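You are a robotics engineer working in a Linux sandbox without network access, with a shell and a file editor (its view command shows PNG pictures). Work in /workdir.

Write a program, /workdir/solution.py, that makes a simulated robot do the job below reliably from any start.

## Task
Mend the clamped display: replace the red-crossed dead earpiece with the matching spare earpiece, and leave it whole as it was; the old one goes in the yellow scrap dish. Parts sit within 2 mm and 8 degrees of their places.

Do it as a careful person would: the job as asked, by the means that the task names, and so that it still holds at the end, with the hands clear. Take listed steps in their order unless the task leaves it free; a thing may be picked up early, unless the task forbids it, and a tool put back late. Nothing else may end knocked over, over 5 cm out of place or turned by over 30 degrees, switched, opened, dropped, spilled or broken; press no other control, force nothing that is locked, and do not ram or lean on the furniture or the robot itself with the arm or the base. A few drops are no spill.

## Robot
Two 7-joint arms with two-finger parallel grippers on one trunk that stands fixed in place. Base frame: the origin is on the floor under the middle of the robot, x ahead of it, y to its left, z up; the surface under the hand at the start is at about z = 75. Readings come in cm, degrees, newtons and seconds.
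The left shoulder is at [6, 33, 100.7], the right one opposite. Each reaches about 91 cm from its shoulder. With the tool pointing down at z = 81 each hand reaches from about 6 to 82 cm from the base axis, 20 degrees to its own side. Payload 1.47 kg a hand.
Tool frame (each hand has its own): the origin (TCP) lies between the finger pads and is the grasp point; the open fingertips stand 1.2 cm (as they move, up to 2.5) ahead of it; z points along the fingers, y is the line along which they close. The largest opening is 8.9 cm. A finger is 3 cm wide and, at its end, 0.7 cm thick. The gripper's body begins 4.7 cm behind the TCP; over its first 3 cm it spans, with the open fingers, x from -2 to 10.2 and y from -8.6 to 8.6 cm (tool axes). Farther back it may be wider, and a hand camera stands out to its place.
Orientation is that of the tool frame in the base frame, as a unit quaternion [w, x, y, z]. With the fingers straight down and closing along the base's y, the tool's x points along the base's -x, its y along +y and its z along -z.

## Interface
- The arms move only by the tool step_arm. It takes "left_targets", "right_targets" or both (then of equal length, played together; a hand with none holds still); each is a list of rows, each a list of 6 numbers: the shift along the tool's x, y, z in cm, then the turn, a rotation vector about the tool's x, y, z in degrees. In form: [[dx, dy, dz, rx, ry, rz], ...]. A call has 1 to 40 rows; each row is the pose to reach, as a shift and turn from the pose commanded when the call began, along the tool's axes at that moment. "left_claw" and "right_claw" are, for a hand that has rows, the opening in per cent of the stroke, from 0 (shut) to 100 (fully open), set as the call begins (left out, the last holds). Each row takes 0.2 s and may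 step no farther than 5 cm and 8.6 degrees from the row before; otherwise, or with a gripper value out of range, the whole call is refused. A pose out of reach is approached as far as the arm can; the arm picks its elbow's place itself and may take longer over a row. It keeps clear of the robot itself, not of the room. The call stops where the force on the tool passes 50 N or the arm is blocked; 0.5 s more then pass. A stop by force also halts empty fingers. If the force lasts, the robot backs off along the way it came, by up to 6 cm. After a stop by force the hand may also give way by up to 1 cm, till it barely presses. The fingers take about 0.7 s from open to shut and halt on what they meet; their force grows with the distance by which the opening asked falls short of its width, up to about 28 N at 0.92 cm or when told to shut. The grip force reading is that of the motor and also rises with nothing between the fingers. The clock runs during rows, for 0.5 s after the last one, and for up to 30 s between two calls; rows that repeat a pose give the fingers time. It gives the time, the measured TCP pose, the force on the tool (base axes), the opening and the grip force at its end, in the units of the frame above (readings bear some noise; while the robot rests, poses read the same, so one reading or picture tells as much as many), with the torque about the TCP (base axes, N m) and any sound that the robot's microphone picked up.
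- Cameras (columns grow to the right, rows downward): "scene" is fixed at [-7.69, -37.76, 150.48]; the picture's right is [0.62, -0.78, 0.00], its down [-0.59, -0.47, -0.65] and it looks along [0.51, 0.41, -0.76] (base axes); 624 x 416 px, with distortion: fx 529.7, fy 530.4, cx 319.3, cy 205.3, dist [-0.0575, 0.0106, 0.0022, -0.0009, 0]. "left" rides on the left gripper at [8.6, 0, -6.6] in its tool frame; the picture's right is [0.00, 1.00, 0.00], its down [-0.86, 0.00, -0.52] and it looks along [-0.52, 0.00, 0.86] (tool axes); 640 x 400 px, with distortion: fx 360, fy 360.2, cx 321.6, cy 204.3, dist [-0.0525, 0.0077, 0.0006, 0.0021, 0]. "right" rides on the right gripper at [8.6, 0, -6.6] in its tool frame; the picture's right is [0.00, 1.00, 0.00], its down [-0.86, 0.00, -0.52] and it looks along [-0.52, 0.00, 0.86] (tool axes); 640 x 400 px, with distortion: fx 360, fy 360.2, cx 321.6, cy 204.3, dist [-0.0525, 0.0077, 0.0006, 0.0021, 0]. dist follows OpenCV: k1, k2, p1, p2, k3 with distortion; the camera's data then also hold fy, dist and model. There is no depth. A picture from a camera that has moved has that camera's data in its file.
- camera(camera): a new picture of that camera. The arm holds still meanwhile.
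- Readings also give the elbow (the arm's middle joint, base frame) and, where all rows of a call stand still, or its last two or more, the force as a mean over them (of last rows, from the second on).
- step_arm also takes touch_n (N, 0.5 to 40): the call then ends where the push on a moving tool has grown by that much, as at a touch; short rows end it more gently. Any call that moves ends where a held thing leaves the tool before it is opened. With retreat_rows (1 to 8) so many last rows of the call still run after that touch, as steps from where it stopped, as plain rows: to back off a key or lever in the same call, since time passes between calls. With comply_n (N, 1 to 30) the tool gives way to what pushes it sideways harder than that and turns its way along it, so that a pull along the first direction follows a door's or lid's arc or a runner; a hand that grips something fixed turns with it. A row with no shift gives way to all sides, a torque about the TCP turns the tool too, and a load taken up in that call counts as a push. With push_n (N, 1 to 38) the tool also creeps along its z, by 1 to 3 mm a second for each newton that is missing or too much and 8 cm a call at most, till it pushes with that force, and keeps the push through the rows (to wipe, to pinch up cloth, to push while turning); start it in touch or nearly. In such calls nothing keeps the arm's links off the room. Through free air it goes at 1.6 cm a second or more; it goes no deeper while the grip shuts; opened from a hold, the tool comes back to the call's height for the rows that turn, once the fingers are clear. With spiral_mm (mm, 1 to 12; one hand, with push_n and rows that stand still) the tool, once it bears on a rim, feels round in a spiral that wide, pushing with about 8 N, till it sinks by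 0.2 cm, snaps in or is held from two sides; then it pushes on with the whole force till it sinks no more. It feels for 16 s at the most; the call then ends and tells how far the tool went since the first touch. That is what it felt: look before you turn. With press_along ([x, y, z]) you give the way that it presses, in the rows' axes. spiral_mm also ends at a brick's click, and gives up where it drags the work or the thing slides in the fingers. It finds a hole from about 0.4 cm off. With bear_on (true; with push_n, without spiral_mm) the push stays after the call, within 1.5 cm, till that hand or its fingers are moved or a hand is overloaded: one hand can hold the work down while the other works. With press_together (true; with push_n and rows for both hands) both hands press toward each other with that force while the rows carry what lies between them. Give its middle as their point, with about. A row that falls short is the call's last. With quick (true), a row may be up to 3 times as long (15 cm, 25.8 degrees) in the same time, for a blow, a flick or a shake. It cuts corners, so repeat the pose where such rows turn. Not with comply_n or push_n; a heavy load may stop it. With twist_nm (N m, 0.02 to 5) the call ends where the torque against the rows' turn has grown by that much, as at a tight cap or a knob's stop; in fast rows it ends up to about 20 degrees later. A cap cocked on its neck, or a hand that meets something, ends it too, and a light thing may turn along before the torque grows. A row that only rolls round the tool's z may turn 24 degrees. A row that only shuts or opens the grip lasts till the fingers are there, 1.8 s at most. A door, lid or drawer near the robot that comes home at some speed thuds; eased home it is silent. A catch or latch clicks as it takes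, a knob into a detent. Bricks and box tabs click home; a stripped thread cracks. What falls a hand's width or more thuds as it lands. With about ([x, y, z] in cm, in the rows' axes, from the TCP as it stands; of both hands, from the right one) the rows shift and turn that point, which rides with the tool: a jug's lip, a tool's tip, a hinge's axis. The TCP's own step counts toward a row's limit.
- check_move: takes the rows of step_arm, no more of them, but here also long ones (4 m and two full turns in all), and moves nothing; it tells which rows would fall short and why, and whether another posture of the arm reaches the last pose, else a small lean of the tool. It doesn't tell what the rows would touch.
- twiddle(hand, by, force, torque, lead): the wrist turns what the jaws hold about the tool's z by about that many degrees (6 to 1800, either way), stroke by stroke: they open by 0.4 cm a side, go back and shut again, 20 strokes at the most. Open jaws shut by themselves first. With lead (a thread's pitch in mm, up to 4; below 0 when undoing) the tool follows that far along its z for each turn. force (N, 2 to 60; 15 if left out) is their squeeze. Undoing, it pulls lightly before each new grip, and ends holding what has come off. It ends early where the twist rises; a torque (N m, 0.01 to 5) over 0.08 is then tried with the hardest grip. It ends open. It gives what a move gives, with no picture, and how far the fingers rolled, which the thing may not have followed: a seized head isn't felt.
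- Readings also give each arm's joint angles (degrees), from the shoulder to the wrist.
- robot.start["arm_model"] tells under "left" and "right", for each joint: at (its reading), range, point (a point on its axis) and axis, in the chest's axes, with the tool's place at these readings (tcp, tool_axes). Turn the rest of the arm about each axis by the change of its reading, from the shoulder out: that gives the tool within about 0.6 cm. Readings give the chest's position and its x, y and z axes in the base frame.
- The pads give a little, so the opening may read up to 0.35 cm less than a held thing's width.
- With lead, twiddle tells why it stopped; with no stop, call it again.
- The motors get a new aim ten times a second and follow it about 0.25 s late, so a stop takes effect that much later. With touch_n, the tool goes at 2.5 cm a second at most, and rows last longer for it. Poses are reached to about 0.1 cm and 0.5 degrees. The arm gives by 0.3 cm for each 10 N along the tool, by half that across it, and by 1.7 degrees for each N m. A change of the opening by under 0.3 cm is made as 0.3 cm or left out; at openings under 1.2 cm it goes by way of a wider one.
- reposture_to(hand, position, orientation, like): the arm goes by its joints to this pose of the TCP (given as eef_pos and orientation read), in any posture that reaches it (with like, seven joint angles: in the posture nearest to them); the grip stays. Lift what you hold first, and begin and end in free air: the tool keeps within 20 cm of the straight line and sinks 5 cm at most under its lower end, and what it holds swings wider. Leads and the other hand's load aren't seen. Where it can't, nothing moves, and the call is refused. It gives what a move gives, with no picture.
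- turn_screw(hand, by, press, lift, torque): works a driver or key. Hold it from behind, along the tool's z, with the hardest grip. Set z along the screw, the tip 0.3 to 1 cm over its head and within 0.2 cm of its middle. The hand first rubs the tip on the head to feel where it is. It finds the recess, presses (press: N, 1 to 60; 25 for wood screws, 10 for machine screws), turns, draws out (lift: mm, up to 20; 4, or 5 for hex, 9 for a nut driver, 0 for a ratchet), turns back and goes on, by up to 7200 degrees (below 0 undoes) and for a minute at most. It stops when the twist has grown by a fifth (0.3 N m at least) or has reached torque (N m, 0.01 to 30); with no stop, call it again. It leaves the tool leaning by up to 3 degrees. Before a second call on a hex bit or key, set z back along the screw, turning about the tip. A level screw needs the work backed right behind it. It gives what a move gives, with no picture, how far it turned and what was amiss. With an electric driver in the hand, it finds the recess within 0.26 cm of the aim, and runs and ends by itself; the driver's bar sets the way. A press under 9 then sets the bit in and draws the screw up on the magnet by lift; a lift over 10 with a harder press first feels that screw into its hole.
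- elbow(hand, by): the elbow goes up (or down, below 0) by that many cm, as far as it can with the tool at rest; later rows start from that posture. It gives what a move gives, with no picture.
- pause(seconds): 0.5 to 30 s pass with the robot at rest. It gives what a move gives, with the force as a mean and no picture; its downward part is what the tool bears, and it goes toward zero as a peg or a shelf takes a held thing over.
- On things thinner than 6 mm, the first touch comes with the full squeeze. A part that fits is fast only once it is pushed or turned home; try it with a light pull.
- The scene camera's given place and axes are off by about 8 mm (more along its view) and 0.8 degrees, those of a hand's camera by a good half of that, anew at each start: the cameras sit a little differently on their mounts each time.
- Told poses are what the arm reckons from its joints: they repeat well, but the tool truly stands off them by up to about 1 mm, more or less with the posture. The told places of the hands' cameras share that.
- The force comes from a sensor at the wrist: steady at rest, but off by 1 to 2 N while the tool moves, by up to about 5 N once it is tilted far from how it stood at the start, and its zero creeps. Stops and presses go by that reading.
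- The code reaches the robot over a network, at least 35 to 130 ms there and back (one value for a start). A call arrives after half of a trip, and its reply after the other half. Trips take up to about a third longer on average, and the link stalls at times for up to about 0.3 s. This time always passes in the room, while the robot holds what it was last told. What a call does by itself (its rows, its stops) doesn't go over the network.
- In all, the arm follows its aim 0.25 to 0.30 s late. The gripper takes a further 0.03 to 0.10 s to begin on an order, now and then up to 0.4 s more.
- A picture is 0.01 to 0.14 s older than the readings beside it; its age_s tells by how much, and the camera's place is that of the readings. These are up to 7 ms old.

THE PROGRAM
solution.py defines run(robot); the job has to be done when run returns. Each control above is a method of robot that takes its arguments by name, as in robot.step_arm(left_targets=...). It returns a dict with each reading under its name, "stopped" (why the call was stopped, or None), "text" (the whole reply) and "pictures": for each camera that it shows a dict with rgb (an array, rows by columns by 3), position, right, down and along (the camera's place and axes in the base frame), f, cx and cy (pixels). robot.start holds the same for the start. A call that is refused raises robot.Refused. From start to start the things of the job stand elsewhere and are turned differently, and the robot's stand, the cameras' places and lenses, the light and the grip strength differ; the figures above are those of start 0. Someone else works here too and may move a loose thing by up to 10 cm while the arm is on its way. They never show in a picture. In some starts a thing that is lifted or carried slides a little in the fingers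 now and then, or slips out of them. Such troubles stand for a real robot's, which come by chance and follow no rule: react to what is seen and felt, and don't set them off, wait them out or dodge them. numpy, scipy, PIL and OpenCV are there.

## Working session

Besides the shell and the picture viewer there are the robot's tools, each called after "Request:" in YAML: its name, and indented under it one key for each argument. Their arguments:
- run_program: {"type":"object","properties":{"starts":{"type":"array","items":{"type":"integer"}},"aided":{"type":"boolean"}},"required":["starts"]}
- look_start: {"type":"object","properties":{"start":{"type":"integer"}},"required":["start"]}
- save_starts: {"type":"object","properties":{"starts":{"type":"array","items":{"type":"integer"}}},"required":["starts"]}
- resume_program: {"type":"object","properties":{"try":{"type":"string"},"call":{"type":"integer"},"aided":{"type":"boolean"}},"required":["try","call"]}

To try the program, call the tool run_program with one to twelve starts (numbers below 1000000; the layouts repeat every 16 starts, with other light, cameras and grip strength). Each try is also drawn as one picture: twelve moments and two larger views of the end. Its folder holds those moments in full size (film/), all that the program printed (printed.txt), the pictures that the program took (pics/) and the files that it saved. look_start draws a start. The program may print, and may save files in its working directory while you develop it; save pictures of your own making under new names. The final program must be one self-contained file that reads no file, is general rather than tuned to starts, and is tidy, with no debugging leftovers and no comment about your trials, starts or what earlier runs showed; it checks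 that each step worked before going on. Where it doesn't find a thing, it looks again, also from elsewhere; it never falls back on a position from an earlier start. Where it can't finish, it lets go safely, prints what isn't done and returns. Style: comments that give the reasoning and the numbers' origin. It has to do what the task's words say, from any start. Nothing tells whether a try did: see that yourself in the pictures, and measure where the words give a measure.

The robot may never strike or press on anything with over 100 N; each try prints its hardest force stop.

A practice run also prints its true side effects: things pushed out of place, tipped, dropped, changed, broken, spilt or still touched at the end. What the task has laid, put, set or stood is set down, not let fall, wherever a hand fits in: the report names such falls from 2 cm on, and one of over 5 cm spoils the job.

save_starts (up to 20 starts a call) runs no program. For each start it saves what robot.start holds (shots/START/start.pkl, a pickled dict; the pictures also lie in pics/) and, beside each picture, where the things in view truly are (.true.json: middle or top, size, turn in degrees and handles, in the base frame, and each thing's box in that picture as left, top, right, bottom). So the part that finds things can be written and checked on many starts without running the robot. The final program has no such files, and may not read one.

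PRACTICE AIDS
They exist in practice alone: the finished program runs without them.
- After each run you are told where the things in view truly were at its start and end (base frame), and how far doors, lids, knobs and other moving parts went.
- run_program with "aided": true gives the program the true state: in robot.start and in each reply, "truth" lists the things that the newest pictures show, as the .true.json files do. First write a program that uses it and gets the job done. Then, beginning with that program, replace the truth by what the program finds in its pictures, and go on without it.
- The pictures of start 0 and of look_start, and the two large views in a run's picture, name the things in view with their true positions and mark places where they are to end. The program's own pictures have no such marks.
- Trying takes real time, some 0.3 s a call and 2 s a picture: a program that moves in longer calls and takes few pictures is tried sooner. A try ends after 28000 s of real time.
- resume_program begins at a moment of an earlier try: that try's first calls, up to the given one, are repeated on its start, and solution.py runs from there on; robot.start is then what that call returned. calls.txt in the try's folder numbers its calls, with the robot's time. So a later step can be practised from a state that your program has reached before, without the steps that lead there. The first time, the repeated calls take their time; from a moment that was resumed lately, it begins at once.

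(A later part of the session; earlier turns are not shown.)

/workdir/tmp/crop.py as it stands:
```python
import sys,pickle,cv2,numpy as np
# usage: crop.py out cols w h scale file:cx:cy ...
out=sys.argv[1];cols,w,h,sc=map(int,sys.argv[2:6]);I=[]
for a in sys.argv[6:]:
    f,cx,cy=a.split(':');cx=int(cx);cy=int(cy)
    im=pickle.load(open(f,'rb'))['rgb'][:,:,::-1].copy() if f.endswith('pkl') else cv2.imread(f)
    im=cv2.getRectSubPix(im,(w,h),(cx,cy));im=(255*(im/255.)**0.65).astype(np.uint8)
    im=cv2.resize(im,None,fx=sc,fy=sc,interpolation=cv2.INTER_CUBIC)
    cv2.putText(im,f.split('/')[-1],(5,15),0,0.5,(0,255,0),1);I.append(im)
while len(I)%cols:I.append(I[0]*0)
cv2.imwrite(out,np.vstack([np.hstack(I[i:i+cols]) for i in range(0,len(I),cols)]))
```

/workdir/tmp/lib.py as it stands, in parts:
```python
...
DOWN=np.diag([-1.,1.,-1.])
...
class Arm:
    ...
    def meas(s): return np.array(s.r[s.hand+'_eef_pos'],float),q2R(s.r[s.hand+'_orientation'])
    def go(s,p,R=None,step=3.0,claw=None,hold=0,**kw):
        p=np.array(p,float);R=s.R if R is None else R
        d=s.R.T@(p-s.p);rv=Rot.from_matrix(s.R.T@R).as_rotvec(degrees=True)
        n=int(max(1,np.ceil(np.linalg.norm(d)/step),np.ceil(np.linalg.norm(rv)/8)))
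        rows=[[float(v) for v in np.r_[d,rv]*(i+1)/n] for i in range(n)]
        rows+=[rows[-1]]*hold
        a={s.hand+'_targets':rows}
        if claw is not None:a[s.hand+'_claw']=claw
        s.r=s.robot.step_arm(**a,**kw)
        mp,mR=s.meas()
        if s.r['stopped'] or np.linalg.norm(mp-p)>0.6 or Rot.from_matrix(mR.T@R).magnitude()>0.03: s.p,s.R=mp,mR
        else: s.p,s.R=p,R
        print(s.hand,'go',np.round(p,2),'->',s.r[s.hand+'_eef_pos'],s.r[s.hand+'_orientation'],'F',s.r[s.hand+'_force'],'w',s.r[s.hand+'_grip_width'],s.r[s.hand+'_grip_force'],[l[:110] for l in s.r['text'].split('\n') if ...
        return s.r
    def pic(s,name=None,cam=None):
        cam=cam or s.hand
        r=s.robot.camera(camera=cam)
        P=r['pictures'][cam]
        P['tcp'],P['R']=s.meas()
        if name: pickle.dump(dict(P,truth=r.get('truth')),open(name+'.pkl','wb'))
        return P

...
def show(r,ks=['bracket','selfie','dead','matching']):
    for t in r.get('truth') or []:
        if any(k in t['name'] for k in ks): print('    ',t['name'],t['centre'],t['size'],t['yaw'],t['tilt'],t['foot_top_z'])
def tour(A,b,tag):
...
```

```bash
cd /workdir; python3 - <<'E'
s=open('tmp/lib.py').read()
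s=s.replace("print(s.hand,'go',np.round(p,2)","print(np.round(p,2)").replace("[l[:110] for","[l[:17]+l[31:70] if l.startswith('stopped') else l[:150] for").replace("print('    ',t['name'],t['centre'],t['size'],","print('    ',t['name'][:12],t['centre'],")
open('tmp/lib.py','w').write(s)
E
cat tmp/lib.py > solution.py; cat >> solution.py <<'E'
def fine(A,p,R):
    A.go(p,R,hold=3)
def press(A,k,fs):
    for f in fs:
        A.go(A.meas()[0]*0+A.p,hold=7,push_n=f);show(A.r,[k]);print('    push',f,A.r.get('right_mean force'))
        if 'heard' in A.r['text']:break
def run(robot):
    b=np.array([43.2,-8,77.1])
    A=Arm(robot,'right')
    print('camera')
    A.go([40.98,8.95,82],DOWN,claw=22)
    A.go([40.98,8.95,78.2],DOWN)
    A.go(A.p-[0,0,1.2],step=0.05,touch_n=1.5)
    A.go(A.p+[0,0,0.1],hold=2)
    A.go(A.p,claw=4,hold=6);A.pic('u2');show(A.r,['selfie'])
    A.go(A.p+[0,0,4]);A.pic('u3')
    A.go([40.7,-8,82],DOWN)
    fine(A,np.array([40.7,-8,80.2]),DOWN);A.pic('u4');show(A.r,['selfie'])
    A.go(A.p-[0,0,1.2],step=0.05,touch_n=1.5);show(A.r,['selfie'])
    A.go(A.p,claw=20,hold=4);show(A.r,['selfie'])
    A.go(A.p+[0,0,3]);A.pic('u6');show(A.r,['selfie'])
    A.go([40.7,-8,80.5],claw=0,hold=4)
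    A.go(A.p-[0,0,1.2],step=0.05,touch_n=1.5);show(A.r,['selfie'])
    press(A,'selfie',[3,5,8,11,14,18,22,26,30])
    A.p,A.R=A.meas()
    A.go(A.p+[0,0,3],DOWN);A.pic('u7');show(A.r,['selfie'])
    print('bracket')
    A.go([42.92,3.96,82],claw=32)
    fine(A,np.array([42.92,3.96,77.65]),DOWN)
    A.go(A.p,claw=15,hold=6);A.pic('v2');show(A.r,['bracket'])
    A.go(A.p+[0,0,4]);A.pic('v3')
    A.go([43.25,-8,82],DOWN)
    fine(A,np.array([43.25,-8,80.3]),DOWN);A.pic('v4');show(A.r,['bracket'])
    A.go(A.p-[0,0,1.2],step=0.05,touch_n=1.5);show(A.r,['bracket'])
    A.go(A.p,claw=30,hold=4);show(A.r,['bracket'])
    A.go(A.p+[0,0,3]);A.pic('v6');show(A.r)
    A.go([43.2,-8,80.7],claw=0,hold=4)
    A.go(A.p-[0,0,1.2],step=0.05,touch_n=1.5);show(A.r,['bracket'])
    press(A,'bracket',[3,5,8,11,14,18,22,26,30])
    A.p,A.R=A.meas()
    A.go(A.p+[0,0,3],DOWN);A.pic('v7');show(A.r)
E
```

```text
(no output)
```

Request:
resume_program:
  try: "007_start0"
  call: 108
  aided: true

```text
start 0: the program ran to its end; ended at 225 s after 48 calls; force stops 0; side effects: none; picture: runs/008_start0/film.png
truly, at the start (base frame, cm): matching spare earpiece middle [33.3, -7.1, 76.2], turned -100.0 degrees; earpiece bracket middle [43.2, -8.0, 77.1], turned -90.0 degrees; red-crossed dead earpiece middle [44.4, -9.0, 76.9], turned -90.0 degrees; yellow scrap dish top [36.3, -26.7, 75.4], turned -69.0 degrees; test button middle [54.5, 12.5, 77.3], slid to -0.0 (shut 0.0, open 0.2); glue brush middle [52.0, 3.8, 75.4], turned -90.0 degrees; speaker tester middle [57.5, 15.5, 76.3], turned -90.0 degrees; broad spare earpiece middle [34.1, -1.5, 76.2], turned -100.0 degrees; charging pad middle [59.5, 3.2, 75.5], turned -90.0 degrees; logic board middle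 [53.5, -6.0, 75.1], turned -86.0 degrees; yellow scrap dish middle [36.3, -26.7, 75.8], turned -69.0 degrees; heat dial middle [55.3, 26.4, 77.9], turned to 0.0 degrees (shut 0.0, open 180.0); cleaner lid middle [63.3, -13.5, 86.7], turned to -0.0 degrees (shut 0.0, open 105.0); curing button middle [57.0, -34.0, 81.3], slid to -0.0 (shut 0.0, open 0.2); red spares mat middle [32.8, -8.9, 75.5], turned -100.0 degrees; glue pot lid middle [53.8, -20.3, 76.6], turned -90.0 degrees
truly, at the end (base frame, cm): matching spare earpiece middle [44.4, -9.0, 76.9], turned -90.0 degrees; selfie camera middle [42.4, -8.0, 77.0], turned -91.0 degrees; earpiece bracket middle [43.2, -8.0, 77.1], turned -90.0 degrees; red spares mat middle [32.8, -8.9, 75.5], turned -100.0 degrees; logic board middle [53.5, -6.0, 75.1], turned -86.0 degrees; broad spare earpiece middle [34.1, -1.5, 76.2], turned -100.0 degrees; narrow spare earpiece middle [32.4, -12.1, 76.2], turned -100.0 degrees; logic board middle [53.5, -13.5, 75.1], turned -95.0 degrees; glue brush middle [52.0, 3.8, 75.4], turned -90.0 degrees; glue pot lid middle [53.8, -20.3, 76.6], turned -90.0 degrees; ultraviolet glue pot middle [53.8, -20.3, 75.9], turned -90.0 degrees; cleaner start button middle [57.6, -18.5, 78.3], slid to -0.0 (shut 0.0, open 0.2); charging pad middle [59.5, 3.2, 75.5], turned -90.0 degrees; ultrasonic cleaner middle [63.5, -13.5, 80.7], turned -90.0 degrees; cleaner lid middle [63.3, -13.5, 86.7], turned to -0.0 degrees (shut 0.0, open 105.0); test button middle [54.5, 12.5, 77.3], slid to -0.0 (shut 0.0, open 0.2)
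truly, parts that move: test button slides from 0 (shut) to 2 (open) mm: -0 at the start, -0 to -0 on the way, -0 at the end; heat dial turns from 0 (shut) to 180 (open) degrees: 0 at the start, 0 to 0 on the way, 0 at the end; cleaner lid turns from 0 (shut) to 105 (open) degrees: -0 at the start, -0 to -0 on the way, -0 at the end; curing button slides from 0 (shut) to 2 (open) mm: -0 at the start, -0 to -0 on the way, -0 at the end; cleaner start button slides from 0 (shut) to 2 (open) mm: -0 at the start, -0 to -0 on the way, -0 at the end
.0] -90.0 0 [77.6, 78.4]
[43.25 -8.   79.1 ] -> [43.25, -7.99, 79.55] [-0.002, -0.001, 1.0, 0.001] F [0.0, -0.2, 0.3] w 1.77 17.1 ['stopped in row 19 the force on the tool changed by as mu']
     earpiece bra [43.2, -8.0, 77.2] -90.0 0 [76.8, 77.6]
[43.25 -7.99 79.55] -> [43.26, -7.99, 79.55] [-0.002, -0.001, 1.0, 0.001] F [0.1, 0.0, -0.1] w 2.73 0.1 []
     earpiece bra [43.2, -8.0, 77.2] -90.0 0 [76.8, 77.6]
[43.25 -7.99 82.55] -> [43.22, -8.02, 82.55] [-0.002, -0.001, 1.0, 0.001] F [-0.2, 0.0, -0.2] w 2.73 0.0 []
     matching spa [44.4, -9.0, 76.9] -90.0 0 [76.7, 77.2]
     selfie camer [42.4, -8.0, 77.0] -91.0 0 [76.7, 77.3]
     earpiece bra [43.2, -8.0, 77.2] -90.0 0 [76.8, 77.6]
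[43.2 -8.  80.7] -> [43.23, -8.0, 80.66] [-0.002, -0.001, 1.0, 0.001] F [-0.1, 0.2, 0.0] w 0.0 22.2 []
[43.2 -8.  79.5] -> [43.25, -7.95, 80.02] [-0.002, -0.001, 1.0, 0.001] F [-0.2, -0.1, 0.5] w 0.0 22.1 ['stopped in row 17 the force on the tool changed by as mu']
     earpiece bra [43.2, -8.0, 77.2] -90.0 0 [76.8, 77.6]
[43.25 -7.95 80.02] -> [43.27, -7.94, 80.01] [-0.002, -0.001, 1.0, 0.0] F [-0.8, -1.0, 3.0] w 0.0 21.9 []
     earpiece bra [43.2, -8.0, 77.2] -90.0 0 [76.8, 77.6]
    push 3 [-0.85, -0.97, 3.07]
[43.25 -7.95 80.02] -> [43.28, -7.94, 80.0] [-0.002, -0.001, 1.0, 0.0] F [-1.4, -1.5, 5.1] w 0.0 22.0 []
     earpiece bra [43.2, -8.0, 77.2] -90.0 0 [76.8, 77.6]
    push 5 [-1.41, -1.5, 4.93]
[43.25 -7.95 80.02] -> [43.29, -7.94, 79.99] [-0.002, -0.001, 1.0, 0.0] F [-2.3, -2.3, 7.6] w 0.0 22.3 []
     earpiece bra [43.2, -8.0, 77.2] -90.0 1 [76.8, 77.6]
    push 8 [-2.18, -2.27, 7.36]
[43.25 -7.95 80.02] -> [43.29, -7.94, 79.98] [-0.001, -0.001, 1.0, 0.0] F [-1.8, -2.4, 10.0] w 0.0 22.6 []
     earpiece bra [43.2, -8.0, 77.2] -90.0 1 [76.8, 77.6]
    push 11 [-2.53, -2.82, 10.64]
[43.25 -7.95 80.02] -> [43.28, -7.91, 79.96] [-0.001, -0.001, 1.0, 0.0] F [-3.0, -3.2, 14.0] w 0.0 22.2 []
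     earpiece bra [43.2, -8.0, 77.2] -90.0 1 [76.8, 77.6]
    push 14 [-2.84, -3.19, 13.72]
[43.25 -7.95 80.02] -> [43.27, -7.95, 79.86] [-0.001, -0.001, 1.0, -0.001] F [-4.4, -4.7, 17.9] w 0.0 22.1 ['heard: snap']
     earpiece bra [43.2, -8.0, 77.1] -90.0 1 [76.7, 77.5]
    push 18 [-4.24, -4.6, 17.33]
[43.27 -7.95 82.86] -> [43.17, -7.97, 82.15] [-0.001, -0.001, 1.0, 0.001] F [-0.2, 0.3, -0.4] w 0.0 21.7 []
     matching spa [44.4, -9.0, 76.9] -90.0 0 [76.7, 77.2]
     selfie camer [42.4, -8.0, 77.0] -91.0 0 [76.7, 77.3]
     earpiece bra [43.2, -8.0, 77.1] -90.0 0 [76.7, 77.5]
```

```bash
cd /workdir; R=runs/008_start0; cut -c1-170 $R/printed.txt | head -42;  python3 tmp/crop.py tmp/a.png 3 150 170 3 $R/u3.pkl:335:310 $R/u4.pkl:335:310 $R/u6.pkl:335:260 $R/u7.pkl:335:260 $R/v6.pkl:335:260 $R/v7.pkl:335:260  
```

```text
camera
[40.98  8.95 82.  ] -> [41.05, 8.95, 82.0] [-0.002, -0.001, 1.0, -0.001] F [-0.2, -0.3, -0.3] w 1.92 0.1 []
[40.98  8.95 78.2 ] -> [40.9, 8.9, 78.12] [-0.002, -0.002, 1.0, 0.0] F [-0.5, -0.1, -0.1] w 1.92 0.1 []
[40.98  8.95 77.  ] -> [41.0, 9.01, 77.52] [-0.001, -0.001, 1.0, 0.001] F [-0.2, -0.2, 0.1] w 1.92 0.2 ['stopped in row 17 the force on the tool changed by as mu']
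[41.    9.01 77.62] -> [40.91, 8.93, 77.62] [-0.001, -0.002, 1.0, 0.001] F [0.0, -0.1, 0.0] w 1.92 0.0 []
[41.    9.01 77.62] -> [40.92, 8.93, 77.62] [-0.001, -0.002, 1.0, 0.001] F [-0.2, 0.0, -0.1] w 0.88 20.5 []
     selfie camer [42.7, 9.0, 75.3] -90.0 0 [75.0, 75.6]
[41.    9.01 81.62] -> [41.0, 8.96, 81.65] [-0.001, -0.001, 1.0, 0.001] F [0.1, -0.3, -0.1] w 0.88 20.2 []
[40.7 -8.  82. ] -> [40.65, -8.04, 82.04] [-0.003, 0.003, 1.0, -0.001] F [-0.3, 0.3, 0.2] w 0.88 20.8 []
[40.7 -8.  80.2] -> [40.64, -8.1, 80.17] [-0.003, 0.003, 1.0, -0.001] F [-0.3, 0.1, 0.3] w 0.88 20.8 []
     selfie camer [42.4, -8.1, 77.8] -90.0 0 [77.5, 78.1]
[40.7 -8.  79. ] -> [40.66, -8.02, 79.49] [-0.002, 0.003, 1.0, -0.001] F [-0.3, 0.4, 1.6] w 0.88 20.6 ['stopped in row 18 the force on the tool changed by as mu']
     selfie camer [42.5, -8.0, 77.1] -90.0 0 [76.8, 77.4]
[40.66 -8.02 79.49] -> [40.64, -8.05, 79.47] [-0.002, 0.003, 1.0, -0.001] F [-0.2, 0.1, 0.1] w 1.79 0.1 []
     selfie camer [42.5, -8.0, 77.1] -90.0 0 [76.8, 77.4]
[40.66 -8.02 82.49] -> [40.56, -8.08, 82.43] [-0.001, 0.002, 1.0, -0.001] F [-0.2, 0.1, -0.1] w 1.79 0.1 []
     selfie camer [42.5, -8.0, 77.1] -90.0 0 [76.8, 77.4]
[40.7 -8.  80.5] -> [40.63, -8.03, 80.45] [-0.002, 0.002, 1.0, -0.001] F [-0.1, 0.0, 0.1] w 0.0 21.6 []
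[40.7 -8.  79.3] -> [40.69, -8.09, 79.87] [-0.002, 0.002, 1.0, -0.001] F [0.0, 0.0, 0.5] w 0.0 22.6 ['stopped in row 15 the force on the tool changed by as mu']
     selfie camer [42.4, -8.0, 77.1] -90.0 0 [76.8, 77.4]
[40.69 -8.09 79.87] -> [40.7, -8.07, 79.86] [-0.002, 0.002, 1.0, -0.001] F [-0.2, -0.3, 0.7] w 0.0 21.8 []
     selfie camer [42.5, -8.0, 77.1] -90.0 0 [76.8, 77.4]
    push 3 [-0.79, -0.72, 2.81]
[40.69 -8.09 79.87] -> [40.7, -8.04, 79.84] [-0.001, 0.003, 1.0, -0.001] F [-1.8, -1.5, 5.6] w 0.0 22.0 []
     selfie camer [42.5, -8.0, 77.1] -91.0 1 [76.8, 77.4]
    push 5 [-1.58, -1.55, 5.21]
[40.69 -8.09 79.87] -> [40.7, -8.01, 79.82] [-0.001, 0.003, 1.0, -0.002] F [-2.6, -2.4, 8.2] w 0.0 21.7 []
     selfie camer [42.5, -8.0, 77.1] -91.0 1 [76.8, 77.4]
    push 8 [-2.45, -2.33, 7.93]
[40.69 -8.09 79.87] -> [40.7, -8.0, 79.8] [0.0, 0.003, 1.0, -0.002] F [-3.5, -3.3, 11.1] w 0.0 21.9 []
     selfie camer [42.5, -8.0, 77.1] -91.0 1 [76.8, 77.4]
    push 11 [-3.31, -3.18, 10.66]
[40.69 -8.09 79.87] -> [40.71, -7.99, 79.79] [0.0, 0.003, 1.0, -0.002] F [-4.3, -4.0, 13.7] w 0.0 21.5 []
     selfie camer [42.5, -8.0, 77.1] -91.0 2 [76.8, 77.4]
    push 14 [-4.23, -4.03, 13.47]
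[40.69 -8.09 79.87] -> [40.7, -7.98, 79.71] [0.001, 0.003, 1.0, -0.003] F [-6.2, -6.0, 19.6] w 0.0 22.1 ['heard: snap']
     selfie camer [42.4, -8.0, 77.0] -90.0 2 [76.7, 77.3]
    push 18 [-5.57, -5.46, 17.85]
[40.7  -7.98 82.71] -> [40.67, -8.07, 82.05] [-0.002, -0.002, 1.0, 0.001] F [-0.2, 0.1, -0.1] w 0.0 21.5 []
     selfie camer [42.4, -8.0, 77.0] -91.0 0 [76.7, 77.3]
bracket
[42.92  3.96 82.  ] -> [42.91, 4.01, 82.0] [-0.003, -0.001, 1.0, 0.0] F [-0.2, 0.2, -0.1] w 2.81 0.0 []
```

View /workdir/tmp/a.png

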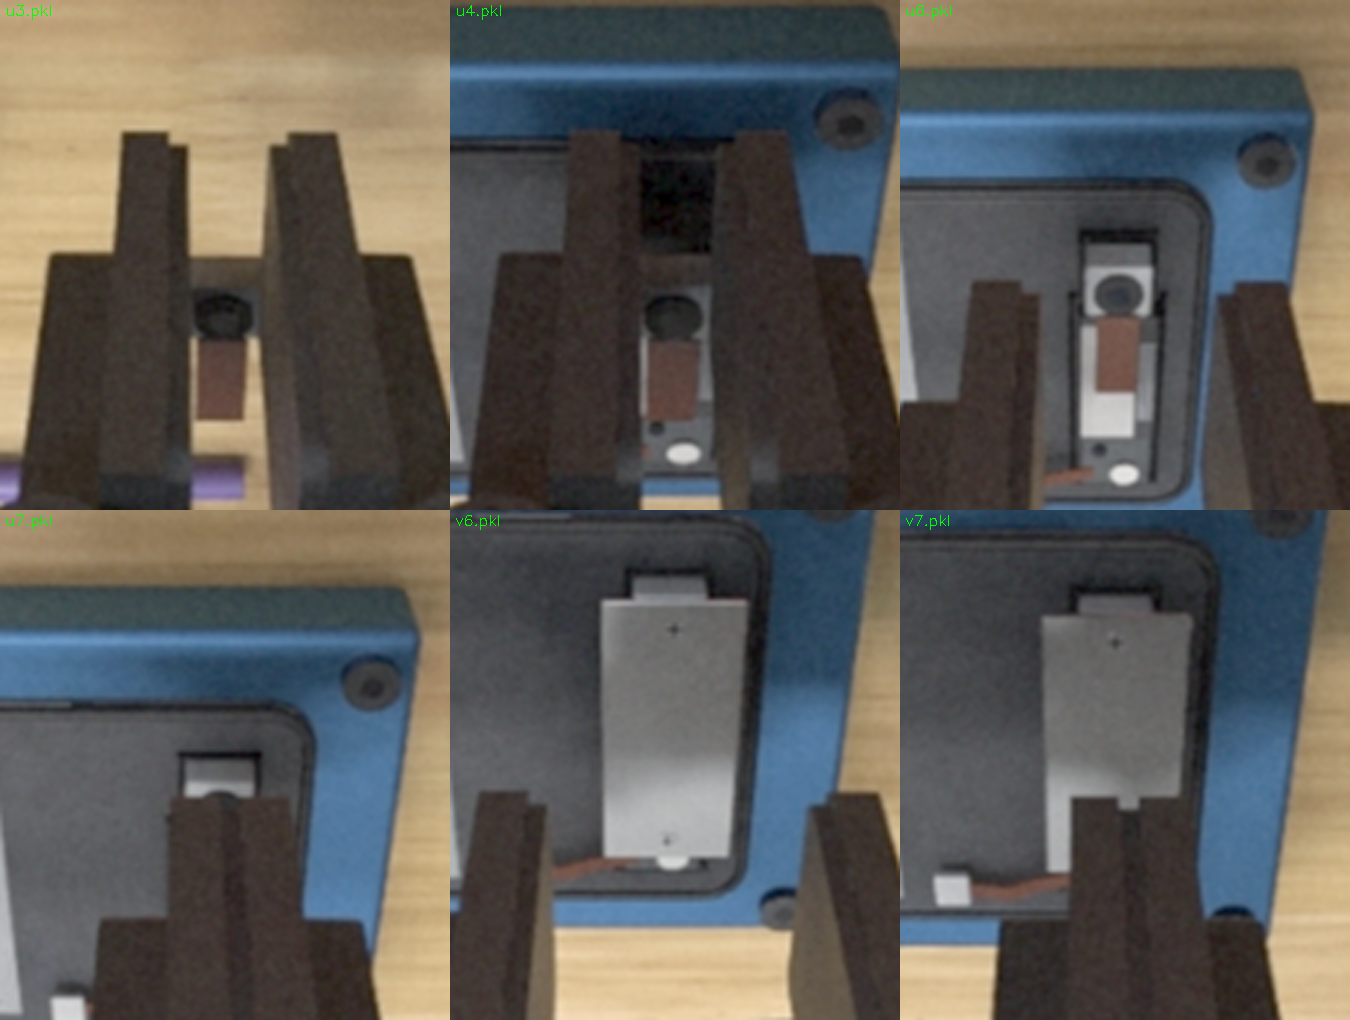

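```bash
cd /workdir; cat > tmp/geo.py <<'E'
import numpy as np,cv2,pickle,glob
from scipy.spatial.transform import Rotation as Rot
def load(f): return pickle.load(open(f,'rb'))
def camR(P): return np.c_[P['right'],P['down'],P['along']]
E
python3 - <<'E'
import sys;sys.path.insert(0,'/workdir/tmp')
from geo import *
for f in sorted(glob.glob('/workdir/runs/002_start0/b*.pkl'))+sorted(glob.glob('/workdir/runs/003_start0/t*.pkl'))[:3]:
    P=load(f);print(f[-6:],np.round(P['R'].T@(P['position']-P['tcp']),2),np.round(P['R'].T@P['along'],4),np.round(P['R'].T@P['right'],4))
for s in range(16):
    d=load(f'/workdir/shots/{s}/start.pkl');P=d['pictures']['right'];q=d['right_orientation'];R=Rot.from_quat(q[1:]+q[:1]).as_matrix()
    print(s,np.round(R.T@(P['position']-d['right_eef_pos']),2),np.round(R.T@P['along'],4),np.round(R.T@P['right'],4),P['f'],P['fy'],P['cx'],P['cy'],P['dist'],d['right_joint angles'])
E
```

```text
b0.pkl [ 8.72 -0.05 -6.62] [-5.169e-01  1.000e-04  8.561e-01] [-0.e+00  1.e+00 -2.e-04]
b1.pkl [ 8.74 -0.02 -6.64] [-0.5177 -0.0009  0.8555] [4.0e-04 1.0e+00 1.3e-03]
b2.pkl [ 8.69 -0.09 -6.53] [-0.515  -0.0031  0.8572] [-0.003   1.      0.0017]
b3.pkl [ 8.6  -0.06 -6.63] [-5.186e-01 -5.000e-04  8.551e-01] [2.e-04 1.e+00 8.e-04]
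b4.pkl [ 8.71  0.07 -6.6 ] [-0.5163  0.0015  0.8565] [-2.0e-04  1.0e+00 -1.8e-03]
b5.pkl [ 8.7   0.08 -6.65] [-5.143e-01  4.000e-04  8.576e-01] [1.7e-03 1.0e+00 5.0e-04]
b6.pkl [ 8.75 -0.04 -6.63] [-0.5192 -0.001   0.8546] [7.0e-04 1.0e+00 1.5e-03]
t0.pkl [ 8.71 -0.04 -6.65] [-0.5154 -0.0023  0.857 ] [-3.0e-04  1.0e+00  2.6e-03]
10.pkl [ 8.67 -0.05 -6.62] [-0.5162 -0.0018  0.8565] [-2.e-04  1.e+00  2.e-03]
00.pkl [ 8.73 -0.06 -6.61] [-0.5161 -0.0017  0.8565] [8.0e-04 1.0e+00 2.4e-03]
0 [ 8.71 -0.07 -6.66] [-0.5163 -0.0017  0.8564] [-3.0e-04  1.0e+00  1.9e-03] 360.0 360.2 321.6 204.3 [-0.0525  0.0077  0.0006  0.0021  0.    ] [73.1, -43.7, -41.8, 127.1, -27.6, 88.7, -139.0]
1 [ 8.7  0.1 -6.6] [-0.517  -0.0018  0.856 ] [-0.0015  1.      0.0011] 360.0 360.2 321.6 204.3 [-0.0525  0.0077  0.0006  0.0021  0.    ] [77.9, -36.3, -45.7, 124.8, -25.3, 83.1, -138.4]
2 [ 8.74 -0.09 -6.64] [-5.163e-01 -4.000e-04  8.564e-01] [0.001 1.    0.001] 360.0 360.2 321.6 204.3 [-0.0525  0.0077  0.0006  0.0021  0.    ] [65.9, -38.1, -52.9, 126.3, -29.9, 80.4, -154.8]
3 [ 8.63  0.13 -6.62] [-0.5172 -0.0012  0.8559] [-1.5e-03  1.0e+00  4.0e-04] 360.0 360.2 321.6 204.3 [-0.0525  0.0077  0.0006  0.0021  0.    ] [72.7, -43.8, -41.1, 126.1, -27.1, 89.8, -139.4]
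4 [ 8.74  0.   -6.63] [-0.5161  0.0009  0.8565] [ 1.3e-03  1.0e+00 -4.0e-04] 360.0 360.2 321.6 204.3 [-0.0525  0.0077  0.0006  0.0021  0.    ] [77.4, -36.5, -44.9, 123.5, -24.9, 84.8, -138.7]
5 [ 8.75  0.06 -6.61] [-5.175e-01 -5.000e-04  8.557e-01] [-1.e-04  1.e+00  5.e-04] 360.0 360.2 321.6 204.3 [-0.0525  0.0077  0.0006  0.0021  0.    ] [-69.2, -20.1, 32.9, 111.7, 10.9, 85.4, 141.1]
6 [ 8.54  0.02 -6.64] [-5.173e-01  6.000e-04  8.558e-01] [ 1.e-03  1.e+00 -1.e-04] 360.0 360.2 321.6 204.3 [-0.0525  0.0077  0.0006  0.0021  0.    ] [76.0, -40.3, -41.8, 120.4, -25.5, 91.7, -139.1]
7 [ 8.56  0.   -6.65] [-0.5159 -0.0013  0.8566] [-1.1e-03  1.0e+00  7.0e-04] 360.0 360.2 321.6 204.3 [-0.0525  0.0077  0.0006  0.0021  0.    ] [62.9, -31.8, -24.7, 121.9, -12.8, 87.6, -137.9]
8 [ 8.68 -0.14 -6.64] [-0.5167 -0.0009  0.8562] [2.0e-04 1.0e+00 1.1e-03] 360.0 360.2 321.6 204.3 [-0.0525  0.0077  0.0006  0.0021  0.    ] [80.8, -31.0, -46.6, 118.8, -22.1, 84.1, -139.0]
9 [ 8.58 -0.06 -6.63] [-5.188e-01  4.000e-04  8.549e-01] [9.e-04 1.e+00 2.e-04] 360.0 360.2 321.6 204.3 [-0.0525  0.0077  0.0006  0.0021  0.    ] [79.5, -34.4, -47.5, 125.2, -25.1, 80.6, -138.0]
10 [ 8.69 -0.06 -6.61] [-0.5171  0.0017  0.8559] [ 7.0e-04  1.0e+00 -1.5e-03] 360.0 360.2 321.6 204.3 [-0.0525  0.0077  0.0006  0.0021  0.    ] [-73.8, -29.6, 58.2, 117.9, 25.4, 79.7, 156.0]
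11 [ 8.73  0.01 -6.65] [-5.180e-01  5.000e-04  8.553e-01] [1.1e-03 1.0e+00 1.0e-04] 360.0 360.2 321.6 204.3 [-0.0525  0.0077  0.0006  0.0021  0.    ] [-99.4, -23.9, 83.6, 109.7, 24.8, 74.6, 156.6]
12 [ 8.55  0.04 -6.61] [-5.174e-01 -1.000e-04  8.558e-01] [0.e+00 1.e+00 2.e-04] 360.0 360.2 321.6 204.3 [-0.0525  0.0077  0.0006  0.0021  0.    ] [90.0, -39.5, -60.4, 124.4, -34.2, 79.8, -136.8]
13 [ 8.76  0.05 -6.63] [-0.5178 -0.0018  0.8555] [-5.0e-04  1.0e+00  1.8e-03] 360.0 360.2 321.6 204.3 [-0.0525  0.0077  0.0006  0.0021  0.    ] [-65.0, -31.7, 43.8, 124.6, 21.7, 80.2, 150.3]
14 [ 8.57  0.06 -6.59] [-0.5166  0.      0.8562] [-7.e-04  1.e+00 -5.e-04] 360.0 360.2 321.6 204.3 [-0.0525  0.0077  0.0006  0.0021  0.    ] [74.3, -43.6, -39.9, 120.6, -26.3, 94.9, -139.3]
15 [ 8.6  -0.11 -6.63] [-5.166e-01  2.000e-04  8.562e-01] [1.4e-03 1.0e+00 6.0e-04] 360.0 360.2 321.6 204.3 [-0.0525  0.0077  0.0006  0.0021  0.    ] [74.7, -42.5, -41.4, 123.3, -26.5, 90.9, -139.0]
```

```bash
cd /workdir; cat >> tmp/geo.py <<'E'
def proj(P,X,pos=None,Rc=None):
    pos=P['position'] if pos is None else pos; Rc=camR(P) if Rc is None else Rc
    c=(np.asarray(X)-pos)@Rc
    x=c[...,0]/c[...,2];y=c[...,1]/c[...,2];k1,k2,p1,p2,k3=P['dist'];r2=x*x+y*y;s=1+k1*r2+k2*r2*r2+k3*r2**3
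    return np.stack([P['f']*(x*s+2*p1*x*y+p2*(r2+2*x*x))+P['cx'],P['fy']*(y*s+p1*(r2+2*y*y)+2*p2*x*y)+P['cy']],-1)
def ray(P,uv,Rc=None):
    K=np.array([[P['f'],0,P['cx']],[0,P['fy'],P['cy']],[0,0,1]])
    n=cv2.undistortPoints(np.asarray(uv,float).reshape(-1,1,2),K,P['dist']).reshape(-1,2)
    return np.c_[n,np.ones(len(n))]@(camR(P) if Rc is None else Rc).T
def corrected(P,e):
    Rc=camR(P);return P['position']+Rc@e[:3],Rc@Rot.from_rotvec(e[3:6],degrees=True).as_matrix()
def ortho(P,e,x0,x1,y0,y1,z,res,gamma=0.7):
    pos,Rc=corrected(P,e)
    X,Y=np.meshgrid(np.arange(x0,x1,res),np.arange(y0,y1,res),indexing='ij')
    uv=proj(P,np.stack([X,Y,X*0+z],-1),pos,Rc).astype(np.float32)
    return (255*(cv2.remap(P['rgb'],uv[...,0],uv[...,1],cv2.INTER_CUBIC)/255.)**gamma).astype(np.uint8)
E
python3 - <<'E'
import sys;sys.path.insert(0,'/workdir/tmp')
from geo import *
from scipy.optimize import least_squares
# rough: bracket screws picked from the crops (crop 180x140, x4)
def px(cx,cy,u,v,ox,oy): return (cx-89.5+((u-ox)+.5)/4-.5, cy-69.5+((v-oy)+.5)/4-.5)
obs={'b1':[px(330,270,387,134,0,0),px(330,270,376,428,0,0)],'b2':[px(320,225,1123,59,720,0),px(320,225,1124,397,720,0)],'b3':[px(345,270,105,863,0,560),px(345,270,492,863,0,560)],'b4':[px(315,260,1354,876,720,560),px(315,260,972,928,720,560)],'b6':[px(370,245,346,1342,0,1120),px(370,245,377,1545,0,1120)]}
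Ps={k:load(f'/workdir/runs/002_start0/{k}.pkl') for k in obs}
def res(p):
    r=[(proj(Ps[k],p[6:].reshape(2,3),*corrected(Ps[k],p[:6]))-np.array(obs[k])).ravel() for k in obs]
    return np.r_[np.concatenate(r),p[:3]/0.5,p[3:6]/0.5]
s=least_squares(res,np.r_[np.zeros(6),41.4,-8,77.5,45,-8,77.5]);print(s.x.round(3),s.fun.round(1))
e=s.x[:6];np.save('/workdir/tmp/e0.npy',e)
im=ortho(Ps['b2'],e,43.2-5,43.2+6,-8-15,-8+4,76.75,0.0133333)[:,:,::-1].copy()
for i in range(-15,5): cv2.line(im,((i+15)*75,0),((i+15)*75,12),(0,255,0));cv2.putText(im,str(i),((i+15)*75,25),0,0.5,(0,255,0))
for i in range(-5,7): cv2.line(im,(0,(i+5)*75),(12,(i+5)*75),(0,255,0));cv2.putText(im,str(i),(14,(i+5)*75),0,0.5,(0,255,0))
cv2.imwrite('/workdir/tmp/a.png',im)
E
```

```text
[-0.532 -0.545  0.218 -0.475  0.525 -0.212 41.31  -8.029 77.601 44.8
 -8.029 77.594] [-0.6  1.9 -0.5  1.3  0.6 -0.1  0.4 -0.1  0.4 -0.9  0.4 -0.8  0.8  1.3
  0.7  0.7 -1.  -1.7 -1.  -1.2 -1.1 -1.1  0.4 -0.9  1.  -0.4]
```

View /workdir/tmp/a.png

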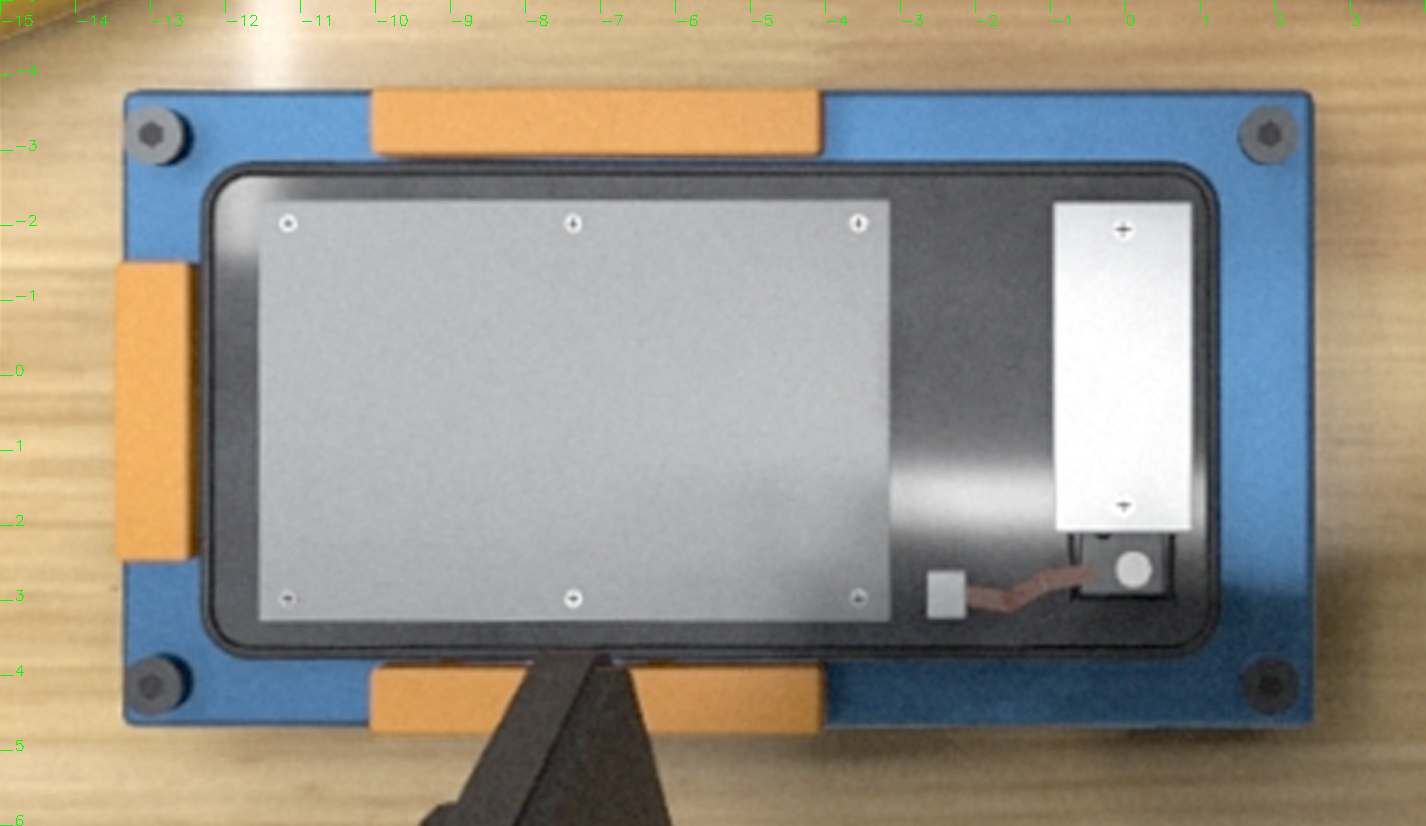

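```bash
cd /workdir; df -h . | tail -1; cat tmp/lib.py > solution.py; cat >> solution.py <<'E'
def run(robot):
    import io,contextlib
    L=Arm(robot,'left');A=Arm(robot,'right')
    with contextlib.redirect_stdout(io.StringIO()):
        L.go([35,35,105]);A.go([43,-8,86],DOWN)
    def go(p,**k):
        with contextlib.redirect_stdout(io.StringIO()): A.go(p,DOWN,**k)
        m,R=A.meas()
        print(np.round(p,2),np.round(m-p,2),np.round(Rot.from_matrix(R@DOWN.T).as_rotvec(degrees=True),1),A.r['right_joint angles'])
    p=np.array([43,-8,83.])
    for i in range(10): go(p+[0.03*i,0,0],hold=1)
    for i in range(6): go(p+[0.27-0.03*i,0,0],hold=1)
    for i in range(6): go(p+[0.12,0.03*i,0],hold=1)
    for i in range(4):
        go(p+[0,0,1],hold=1);go(p,hold=1)
    for i in range(3):
        go(p+[0,0,1],hold=1);go(p,hold=3,step=0.1)
E
```

```text
/dev/vda        252G  1.6G   80G   2% /
```

Request:
run_program:
  starts: [5]

```text
start 5: the program ran to its end; ended at 49 s after 38 calls; force stops 0; side effects: none; picture: runs/009_start5/film.png
truly, at the start (base frame, cm): matching spare earpiece middle [32.8, -13.6, 76.2], turned -96.0 degrees; earpiece bracket middle [43.2, -13.0, 77.1], turned -90.0 degrees; red-crossed dead earpiece middle [44.4, -14.0, 76.9], turned -90.0 degrees; yellow scrap dish top [42.1, -42.3, 75.4], turned -68.0 degrees; broad spare earpiece middle [33.2, -7.9, 76.2], turned -96.0 degrees; test button middle [54.5, 7.5, 77.3], slid to -0.0 (shut 0.0, open 0.2); glue brush middle [52.0, -1.2, 75.4], turned -90.0 degrees; speaker tester middle [57.5, 10.5, 76.3], turned -90.0 degrees; red spares mat middle [32.4, -15.4, 75.5], turned -96.0 degrees; curing button middle [57.0, -39.0, 81.3], slid to -0.0 (shut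 0.0, open 0.2); logic board middle [53.5, -11.0, 75.1], turned -86.0 degrees; charging pad middle [59.5, -1.8, 75.5], turned -90.0 degrees; yellow scrap dish middle [42.1, -42.3, 75.8], turned -68.0 degrees; narrow spare earpiece middle [32.3, -18.7, 76.2], turned -96.0 degrees; heat dial middle [55.3, 21.4, 77.9], turned to 0.0 degrees (shut 0.0, open 180.0); cleaner lid middle [63.3, -18.5, 86.7], turned to -0.0 degrees (shut 0.0, open 105.0)
truly, at the end (base frame, cm): matching spare earpiece middle [32.8, -13.6, 76.2], turned -96.0 degrees; selfie camera middle [42.4, -13.0, 77.0], turned -90.0 degrees; earpiece bracket middle [43.2, -13.0, 77.1], turned -90.0 degrees; red-crossed dead earpiece middle [44.4, -14.0, 76.9], turned -90.0 degrees; yellow scrap dish top [42.1, -42.3, 75.4], turned -68.0 degrees; broad spare earpiece middle [33.2, -7.9, 76.2], turned -96.0 degrees; logic board middle [53.5, -11.0, 75.1], turned -86.0 degrees; glue brush middle [52.0, -1.2, 75.4], turned -90.0 degrees; red spares mat middle [32.4, -15.4, 75.5], turned -96.0 degrees; narrow spare earpiece middle [32.3, -18.7, 76.2], turned -96.0 degrees; logic board middle [53.5, -18.5, 75.1], turned -95.0 degrees; charging pad middle [59.5, -1.8, 75.5], turned -90.0 degrees; test button middle [54.5, 7.5, 77.3], slid to -0.0 (shut 0.0, open 0.2); glue pot lid middle [53.8, -25.3, 76.6], turned -90.0 degrees; ultraviolet glue pot middle [53.8, -25.3, 75.9], turned -90.0 degrees; cleaner start button middle [57.6, -23.5, 78.3], slid to -0.0 (shut 0.0, open 0.2)
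truly, parts that move: test button slides from 0 (shut) to 2 (open) mm: -0 at the start, -0 to -0 on the way, -0 at the end; curing button slides from 0 (shut) to 2 (open) mm: -0 at the start, -0 to -0 on the way, -0 at the end; heat dial turns from 0 (shut) to 180 (open) degrees: 0 at the start, 0 to 0 on the way, 0 at the end; cleaner lid turns from 0 (shut) to 105 (open) degrees: -0 at the start, -0 to -0 on the way, -0 at the end; heating plate switch turns from -9 (shut) to 9 (open) degrees: -9 at the start, -9 to -9 on the way, -9 at the end; curing drawer slides from 0 (shut) to 150 (open) mm: 0 at the start, 0 to 0 on the way, 0 at the end; cleaner start button slides from 0 (shut) to 2 (open) mm: -0 at the start, -0 to -0 on the way, -0 at the end
7, 94.2, 127.1, 59.7, 65.0, 172.6]
[43.24 -8.   83.  ] [0.04 0.02 0.06] [ 0.  -0.1  0. ] [-68.6, -51.7, 94.2, 127.1, 59.7, 65.0, 172.6]
[43.21 -8.   83.  ] [0.07 0.02 0.06] [ 0.  -0.1  0. ] [-68.6, -51.7, 94.2, 127.1, 59.7, 65.0, 172.6]
[43.18 -8.   83.  ] [0.1  0.02 0.06] [ 0.  -0.1  0. ] [-68.6, -51.7, 94.2, 127.1, 59.7, 65.0, 172.6]
[43.15 -8.   83.  ] [0.01 0.02 0.05] [ 0.  -0.1  0. ] [-68.2, -51.7, 94.1, 127.4, 59.7, 65.0, 172.6]
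[43.12 -8.   83.  ] [0.04 0.03 0.05] [ 0.  -0.1  0. ] [-68.2, -51.7, 94.1, 127.3, 59.7, 65.0, 172.6]
[43.12 -8.   83.  ] [0.04 0.03 0.05] [ 0.  -0.1  0. ] [-68.2, -51.7, 94.1, 127.4, 59.7, 65.0, 172.6]
[43.12 -7.97 83.  ] [0.04 0.   0.05] [ 0.  -0.1  0. ] [-68.2, -51.7, 94.1, 127.4, 59.7, 65.0, 172.6]
[43.12 -7.94 83.  ] [ 0.04 -0.03  0.05] [ 0.  -0.1  0. ] [-68.2, -51.7, 94.1, 127.3, 59.7, 65.0, 172.6]
[43.12 -7.91 83.  ] [0.02 0.06 0.04] [ 0.  -0.1  0. ] [-68.3, -51.7, 94.2, 127.2, 59.7, 65.1, 172.8]
[43.12 -7.88 83.  ] [0.02 0.03 0.04] [ 0.  -0.1  0. ] [-68.3, -51.7, 94.2, 127.2, 59.7, 65.1, 172.8]
[43.12 -7.85 83.  ] [0.02 0.   0.04] [ 0.  -0.1  0. ] [-68.3, -51.7, 94.2, 127.2, 59.7, 65.1, 172.8]
[43. -8. 84.] [-0.03 -0.03  0.01] [ 0.1 -0.1  0. ] [-67.1, -51.3, 92.4, 127.4, 58.6, 65.9, 173.2]
[43. -8. 83.] [0.02 0.03 0.03] [ 0.  -0.1  0. ] [-67.9, -51.7, 94.0, 127.6, 59.7, 65.0, 172.7]
[43. -8. 84.] [-0.01  0.01  0.04] [ 0.1 -0.1  0. ] [-67.1, -51.2, 92.4, 127.4, 58.5, 65.9, 173.2]
[43. -8. 83.] [ 0.    0.04 -0.04] [ 0.  -0.1  0.1] [-68.0, -51.6, 94.1, 127.6, 59.7, 64.9, 172.7]
[43. -8. 84.] [ 0.05  0.05 -0.04] [ 0.  -0.1  0. ] [-67.4, -51.2, 92.6, 127.2, 58.6, 65.9, 173.2]
[43. -8. 83.] [0.02 0.02 0.02] [ 0.  -0.1  0.1] [-68.0, -51.6, 94.0, 127.6, 59.6, 64.9, 172.7]
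[43. -8. 84.] [ 0.01 -0.04  0.05] [ 0.1 -0.1  0. ] [-67.1, -51.2, 92.4, 127.4, 58.5, 65.9, 173.2]
[43. -8. 83.] [0.01 0.   0.06] [ 0.  -0.1  0. ] [-67.9, -51.5, 93.9, 127.6, 59.5, 64.9, 172.7]
[43. -8. 84.] [0.1  0.02 0.03] [ 0.  -0.1  0. ] [-67.3, -51.2, 92.5, 127.2, 58.5, 65.9, 173.2]
[43. -8. 83.] [0.03 0.05 0.07] [ 0.  -0.1  0. ] [-68.0, -51.5, 94.0, 127.5, 59.6, 64.9, 172.8]
[43. -8. 84.] [ 0.02  0.03 -0.01] [ 0.1 -0.1  0. ] [-67.2, -51.1, 92.5, 127.3, 58.5, 65.9, 173.2]
[43. -8. 83.] [0.05 0.06 0.05] [ 0.  -0.1  0. ] [-68.0, -51.5, 94.1, 127.5, 59.6, 64.9, 172.8]
[43. -8. 84.] [ 0.02  0.05 -0.01] [ 0.1 -0.1  0. ] [-67.2, -51.1, 92.5, 127.2, 58.5, 65.8, 173.3]
[43. -8. 83.] [0.09 0.03 0.04] [ 0.  -0.1  0. ] [-68.1, -51.5, 94.1, 127.5, 59.5, 64.9, 172.8]
```

```bash
cd /workdir; cat runs/009_start5/printed.txt | head -22
```

```text
[43. -8. 83.] [0.02 0.03 0.03] [ 0.  -0.1  0. ] [-67.9, -51.7, 94.0, 127.6, 59.7, 65.0, 172.7]
[43.03 -8.   83.  ] [-0.01  0.03  0.04] [ 0.  -0.1  0. ] [-67.9, -51.7, 94.0, 127.6, 59.7, 65.0, 172.7]
[43.06 -8.   83.  ] [0.1  0.05 0.05] [ 0.  -0.1  0. ] [-68.3, -51.7, 94.1, 127.3, 59.7, 65.0, 172.6]
[43.09 -8.   83.  ] [0.07 0.04 0.05] [ 0.  -0.1  0. ] [-68.2, -51.7, 94.1, 127.3, 59.7, 65.0, 172.6]
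[43.12 -8.   83.  ] [0.04 0.04 0.05] [ 0.  -0.1  0. ] [-68.2, -51.7, 94.1, 127.3, 59.7, 65.0, 172.6]
[43.15 -8.   83.  ] [0.01 0.04 0.05] [ 0.  -0.1  0. ] [-68.2, -51.7, 94.1, 127.3, 59.7, 65.0, 172.6]
[43.18 -8.   83.  ] [-0.02  0.04  0.05] [ 0.  -0.1  0. ] [-68.2, -51.7, 94.1, 127.3, 59.7, 65.0, 172.6]
[43.21 -8.   83.  ] [0.07 0.02 0.06] [ 0.  -0.1  0. ] [-68.6, -51.7, 94.3, 127.1, 59.7, 65.1, 172.6]
[43.24 -8.   83.  ] [0.04 0.02 0.06] [ 0.  -0.1  0. ] [-68.6, -51.7, 94.2, 127.1, 59.7, 65.0, 172.6]
[43.27 -8.   83.  ] [0.01 0.02 0.06] [ 0.  -0.1  0. ] [-68.6, -51.7, 94.2, 127.1, 59.7, 65.1, 172.6]
[43.27 -8.   83.  ] [0.01 0.02 0.06] [ 0.  -0.1  0. ] [-68.6, -51.7, 94.2, 127.1, 59.7, 65.0, 172.6]
[43.24 -8.   83.  ] [0.04 0.02 0.06] [ 0.  -0.1  0. ] [-68.6, -51.7, 94.2, 127.1, 59.7, 65.0, 172.6]
[43.21 -8.   83.  ] [0.07 0.02 0.06] [ 0.  -0.1  0. ] [-68.6, -51.7, 94.2, 127.1, 59.7, 65.0, 172.6]
[43.18 -8.   83.  ] [0.1  0.02 0.06] [ 0.  -0.1  0. ] [-68.6, -51.7, 94.2, 127.1, 59.7, 65.0, 172.6]
[43.15 -8.   83.  ] [0.01 0.02 0.05] [ 0.  -0.1  0. ] [-68.2, -51.7, 94.1, 127.4, 59.7, 65.0, 172.6]
[43.12 -8.   83.  ] [0.04 0.03 0.05] [ 0.  -0.1  0. ] [-68.2, -51.7, 94.1, 127.3, 59.7, 65.0, 172.6]
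[43.12 -8.   83.  ] [0.04 0.03 0.05] [ 0.  -0.1  0. ] [-68.2, -51.7, 94.1, 127.4, 59.7, 65.0, 172.6]
[43.12 -7.97 83.  ] [0.04 0.   0.05] [ 0.  -0.1  0. ] [-68.2, -51.7, 94.1, 127.4, 59.7, 65.0, 172.6]
[43.12 -7.94 83.  ] [ 0.04 -0.03  0.05] [ 0.  -0.1  0. ] [-68.2, -51.7, 94.1, 127.3, 59.7, 65.0, 172.6]
[43.12 -7.91 83.  ] [0.02 0.06 0.04] [ 0.  -0.1  0. ] [-68.3, -51.7, 94.2, 127.2, 59.7, 65.1, 172.8]
[43.12 -7.88 83.  ] [0.02 0.03 0.04] [ 0.  -0.1  0. ] [-68.3, -51.7, 94.2, 127.2, 59.7, 65.1, 172.8]
[43.12 -7.85 83.  ] [0.02 0.   0.04] [ 0.  -0.1  0. ] [-68.3, -51.7, 94.2, 127.2, 59.7, 65.1, 172.8]
```

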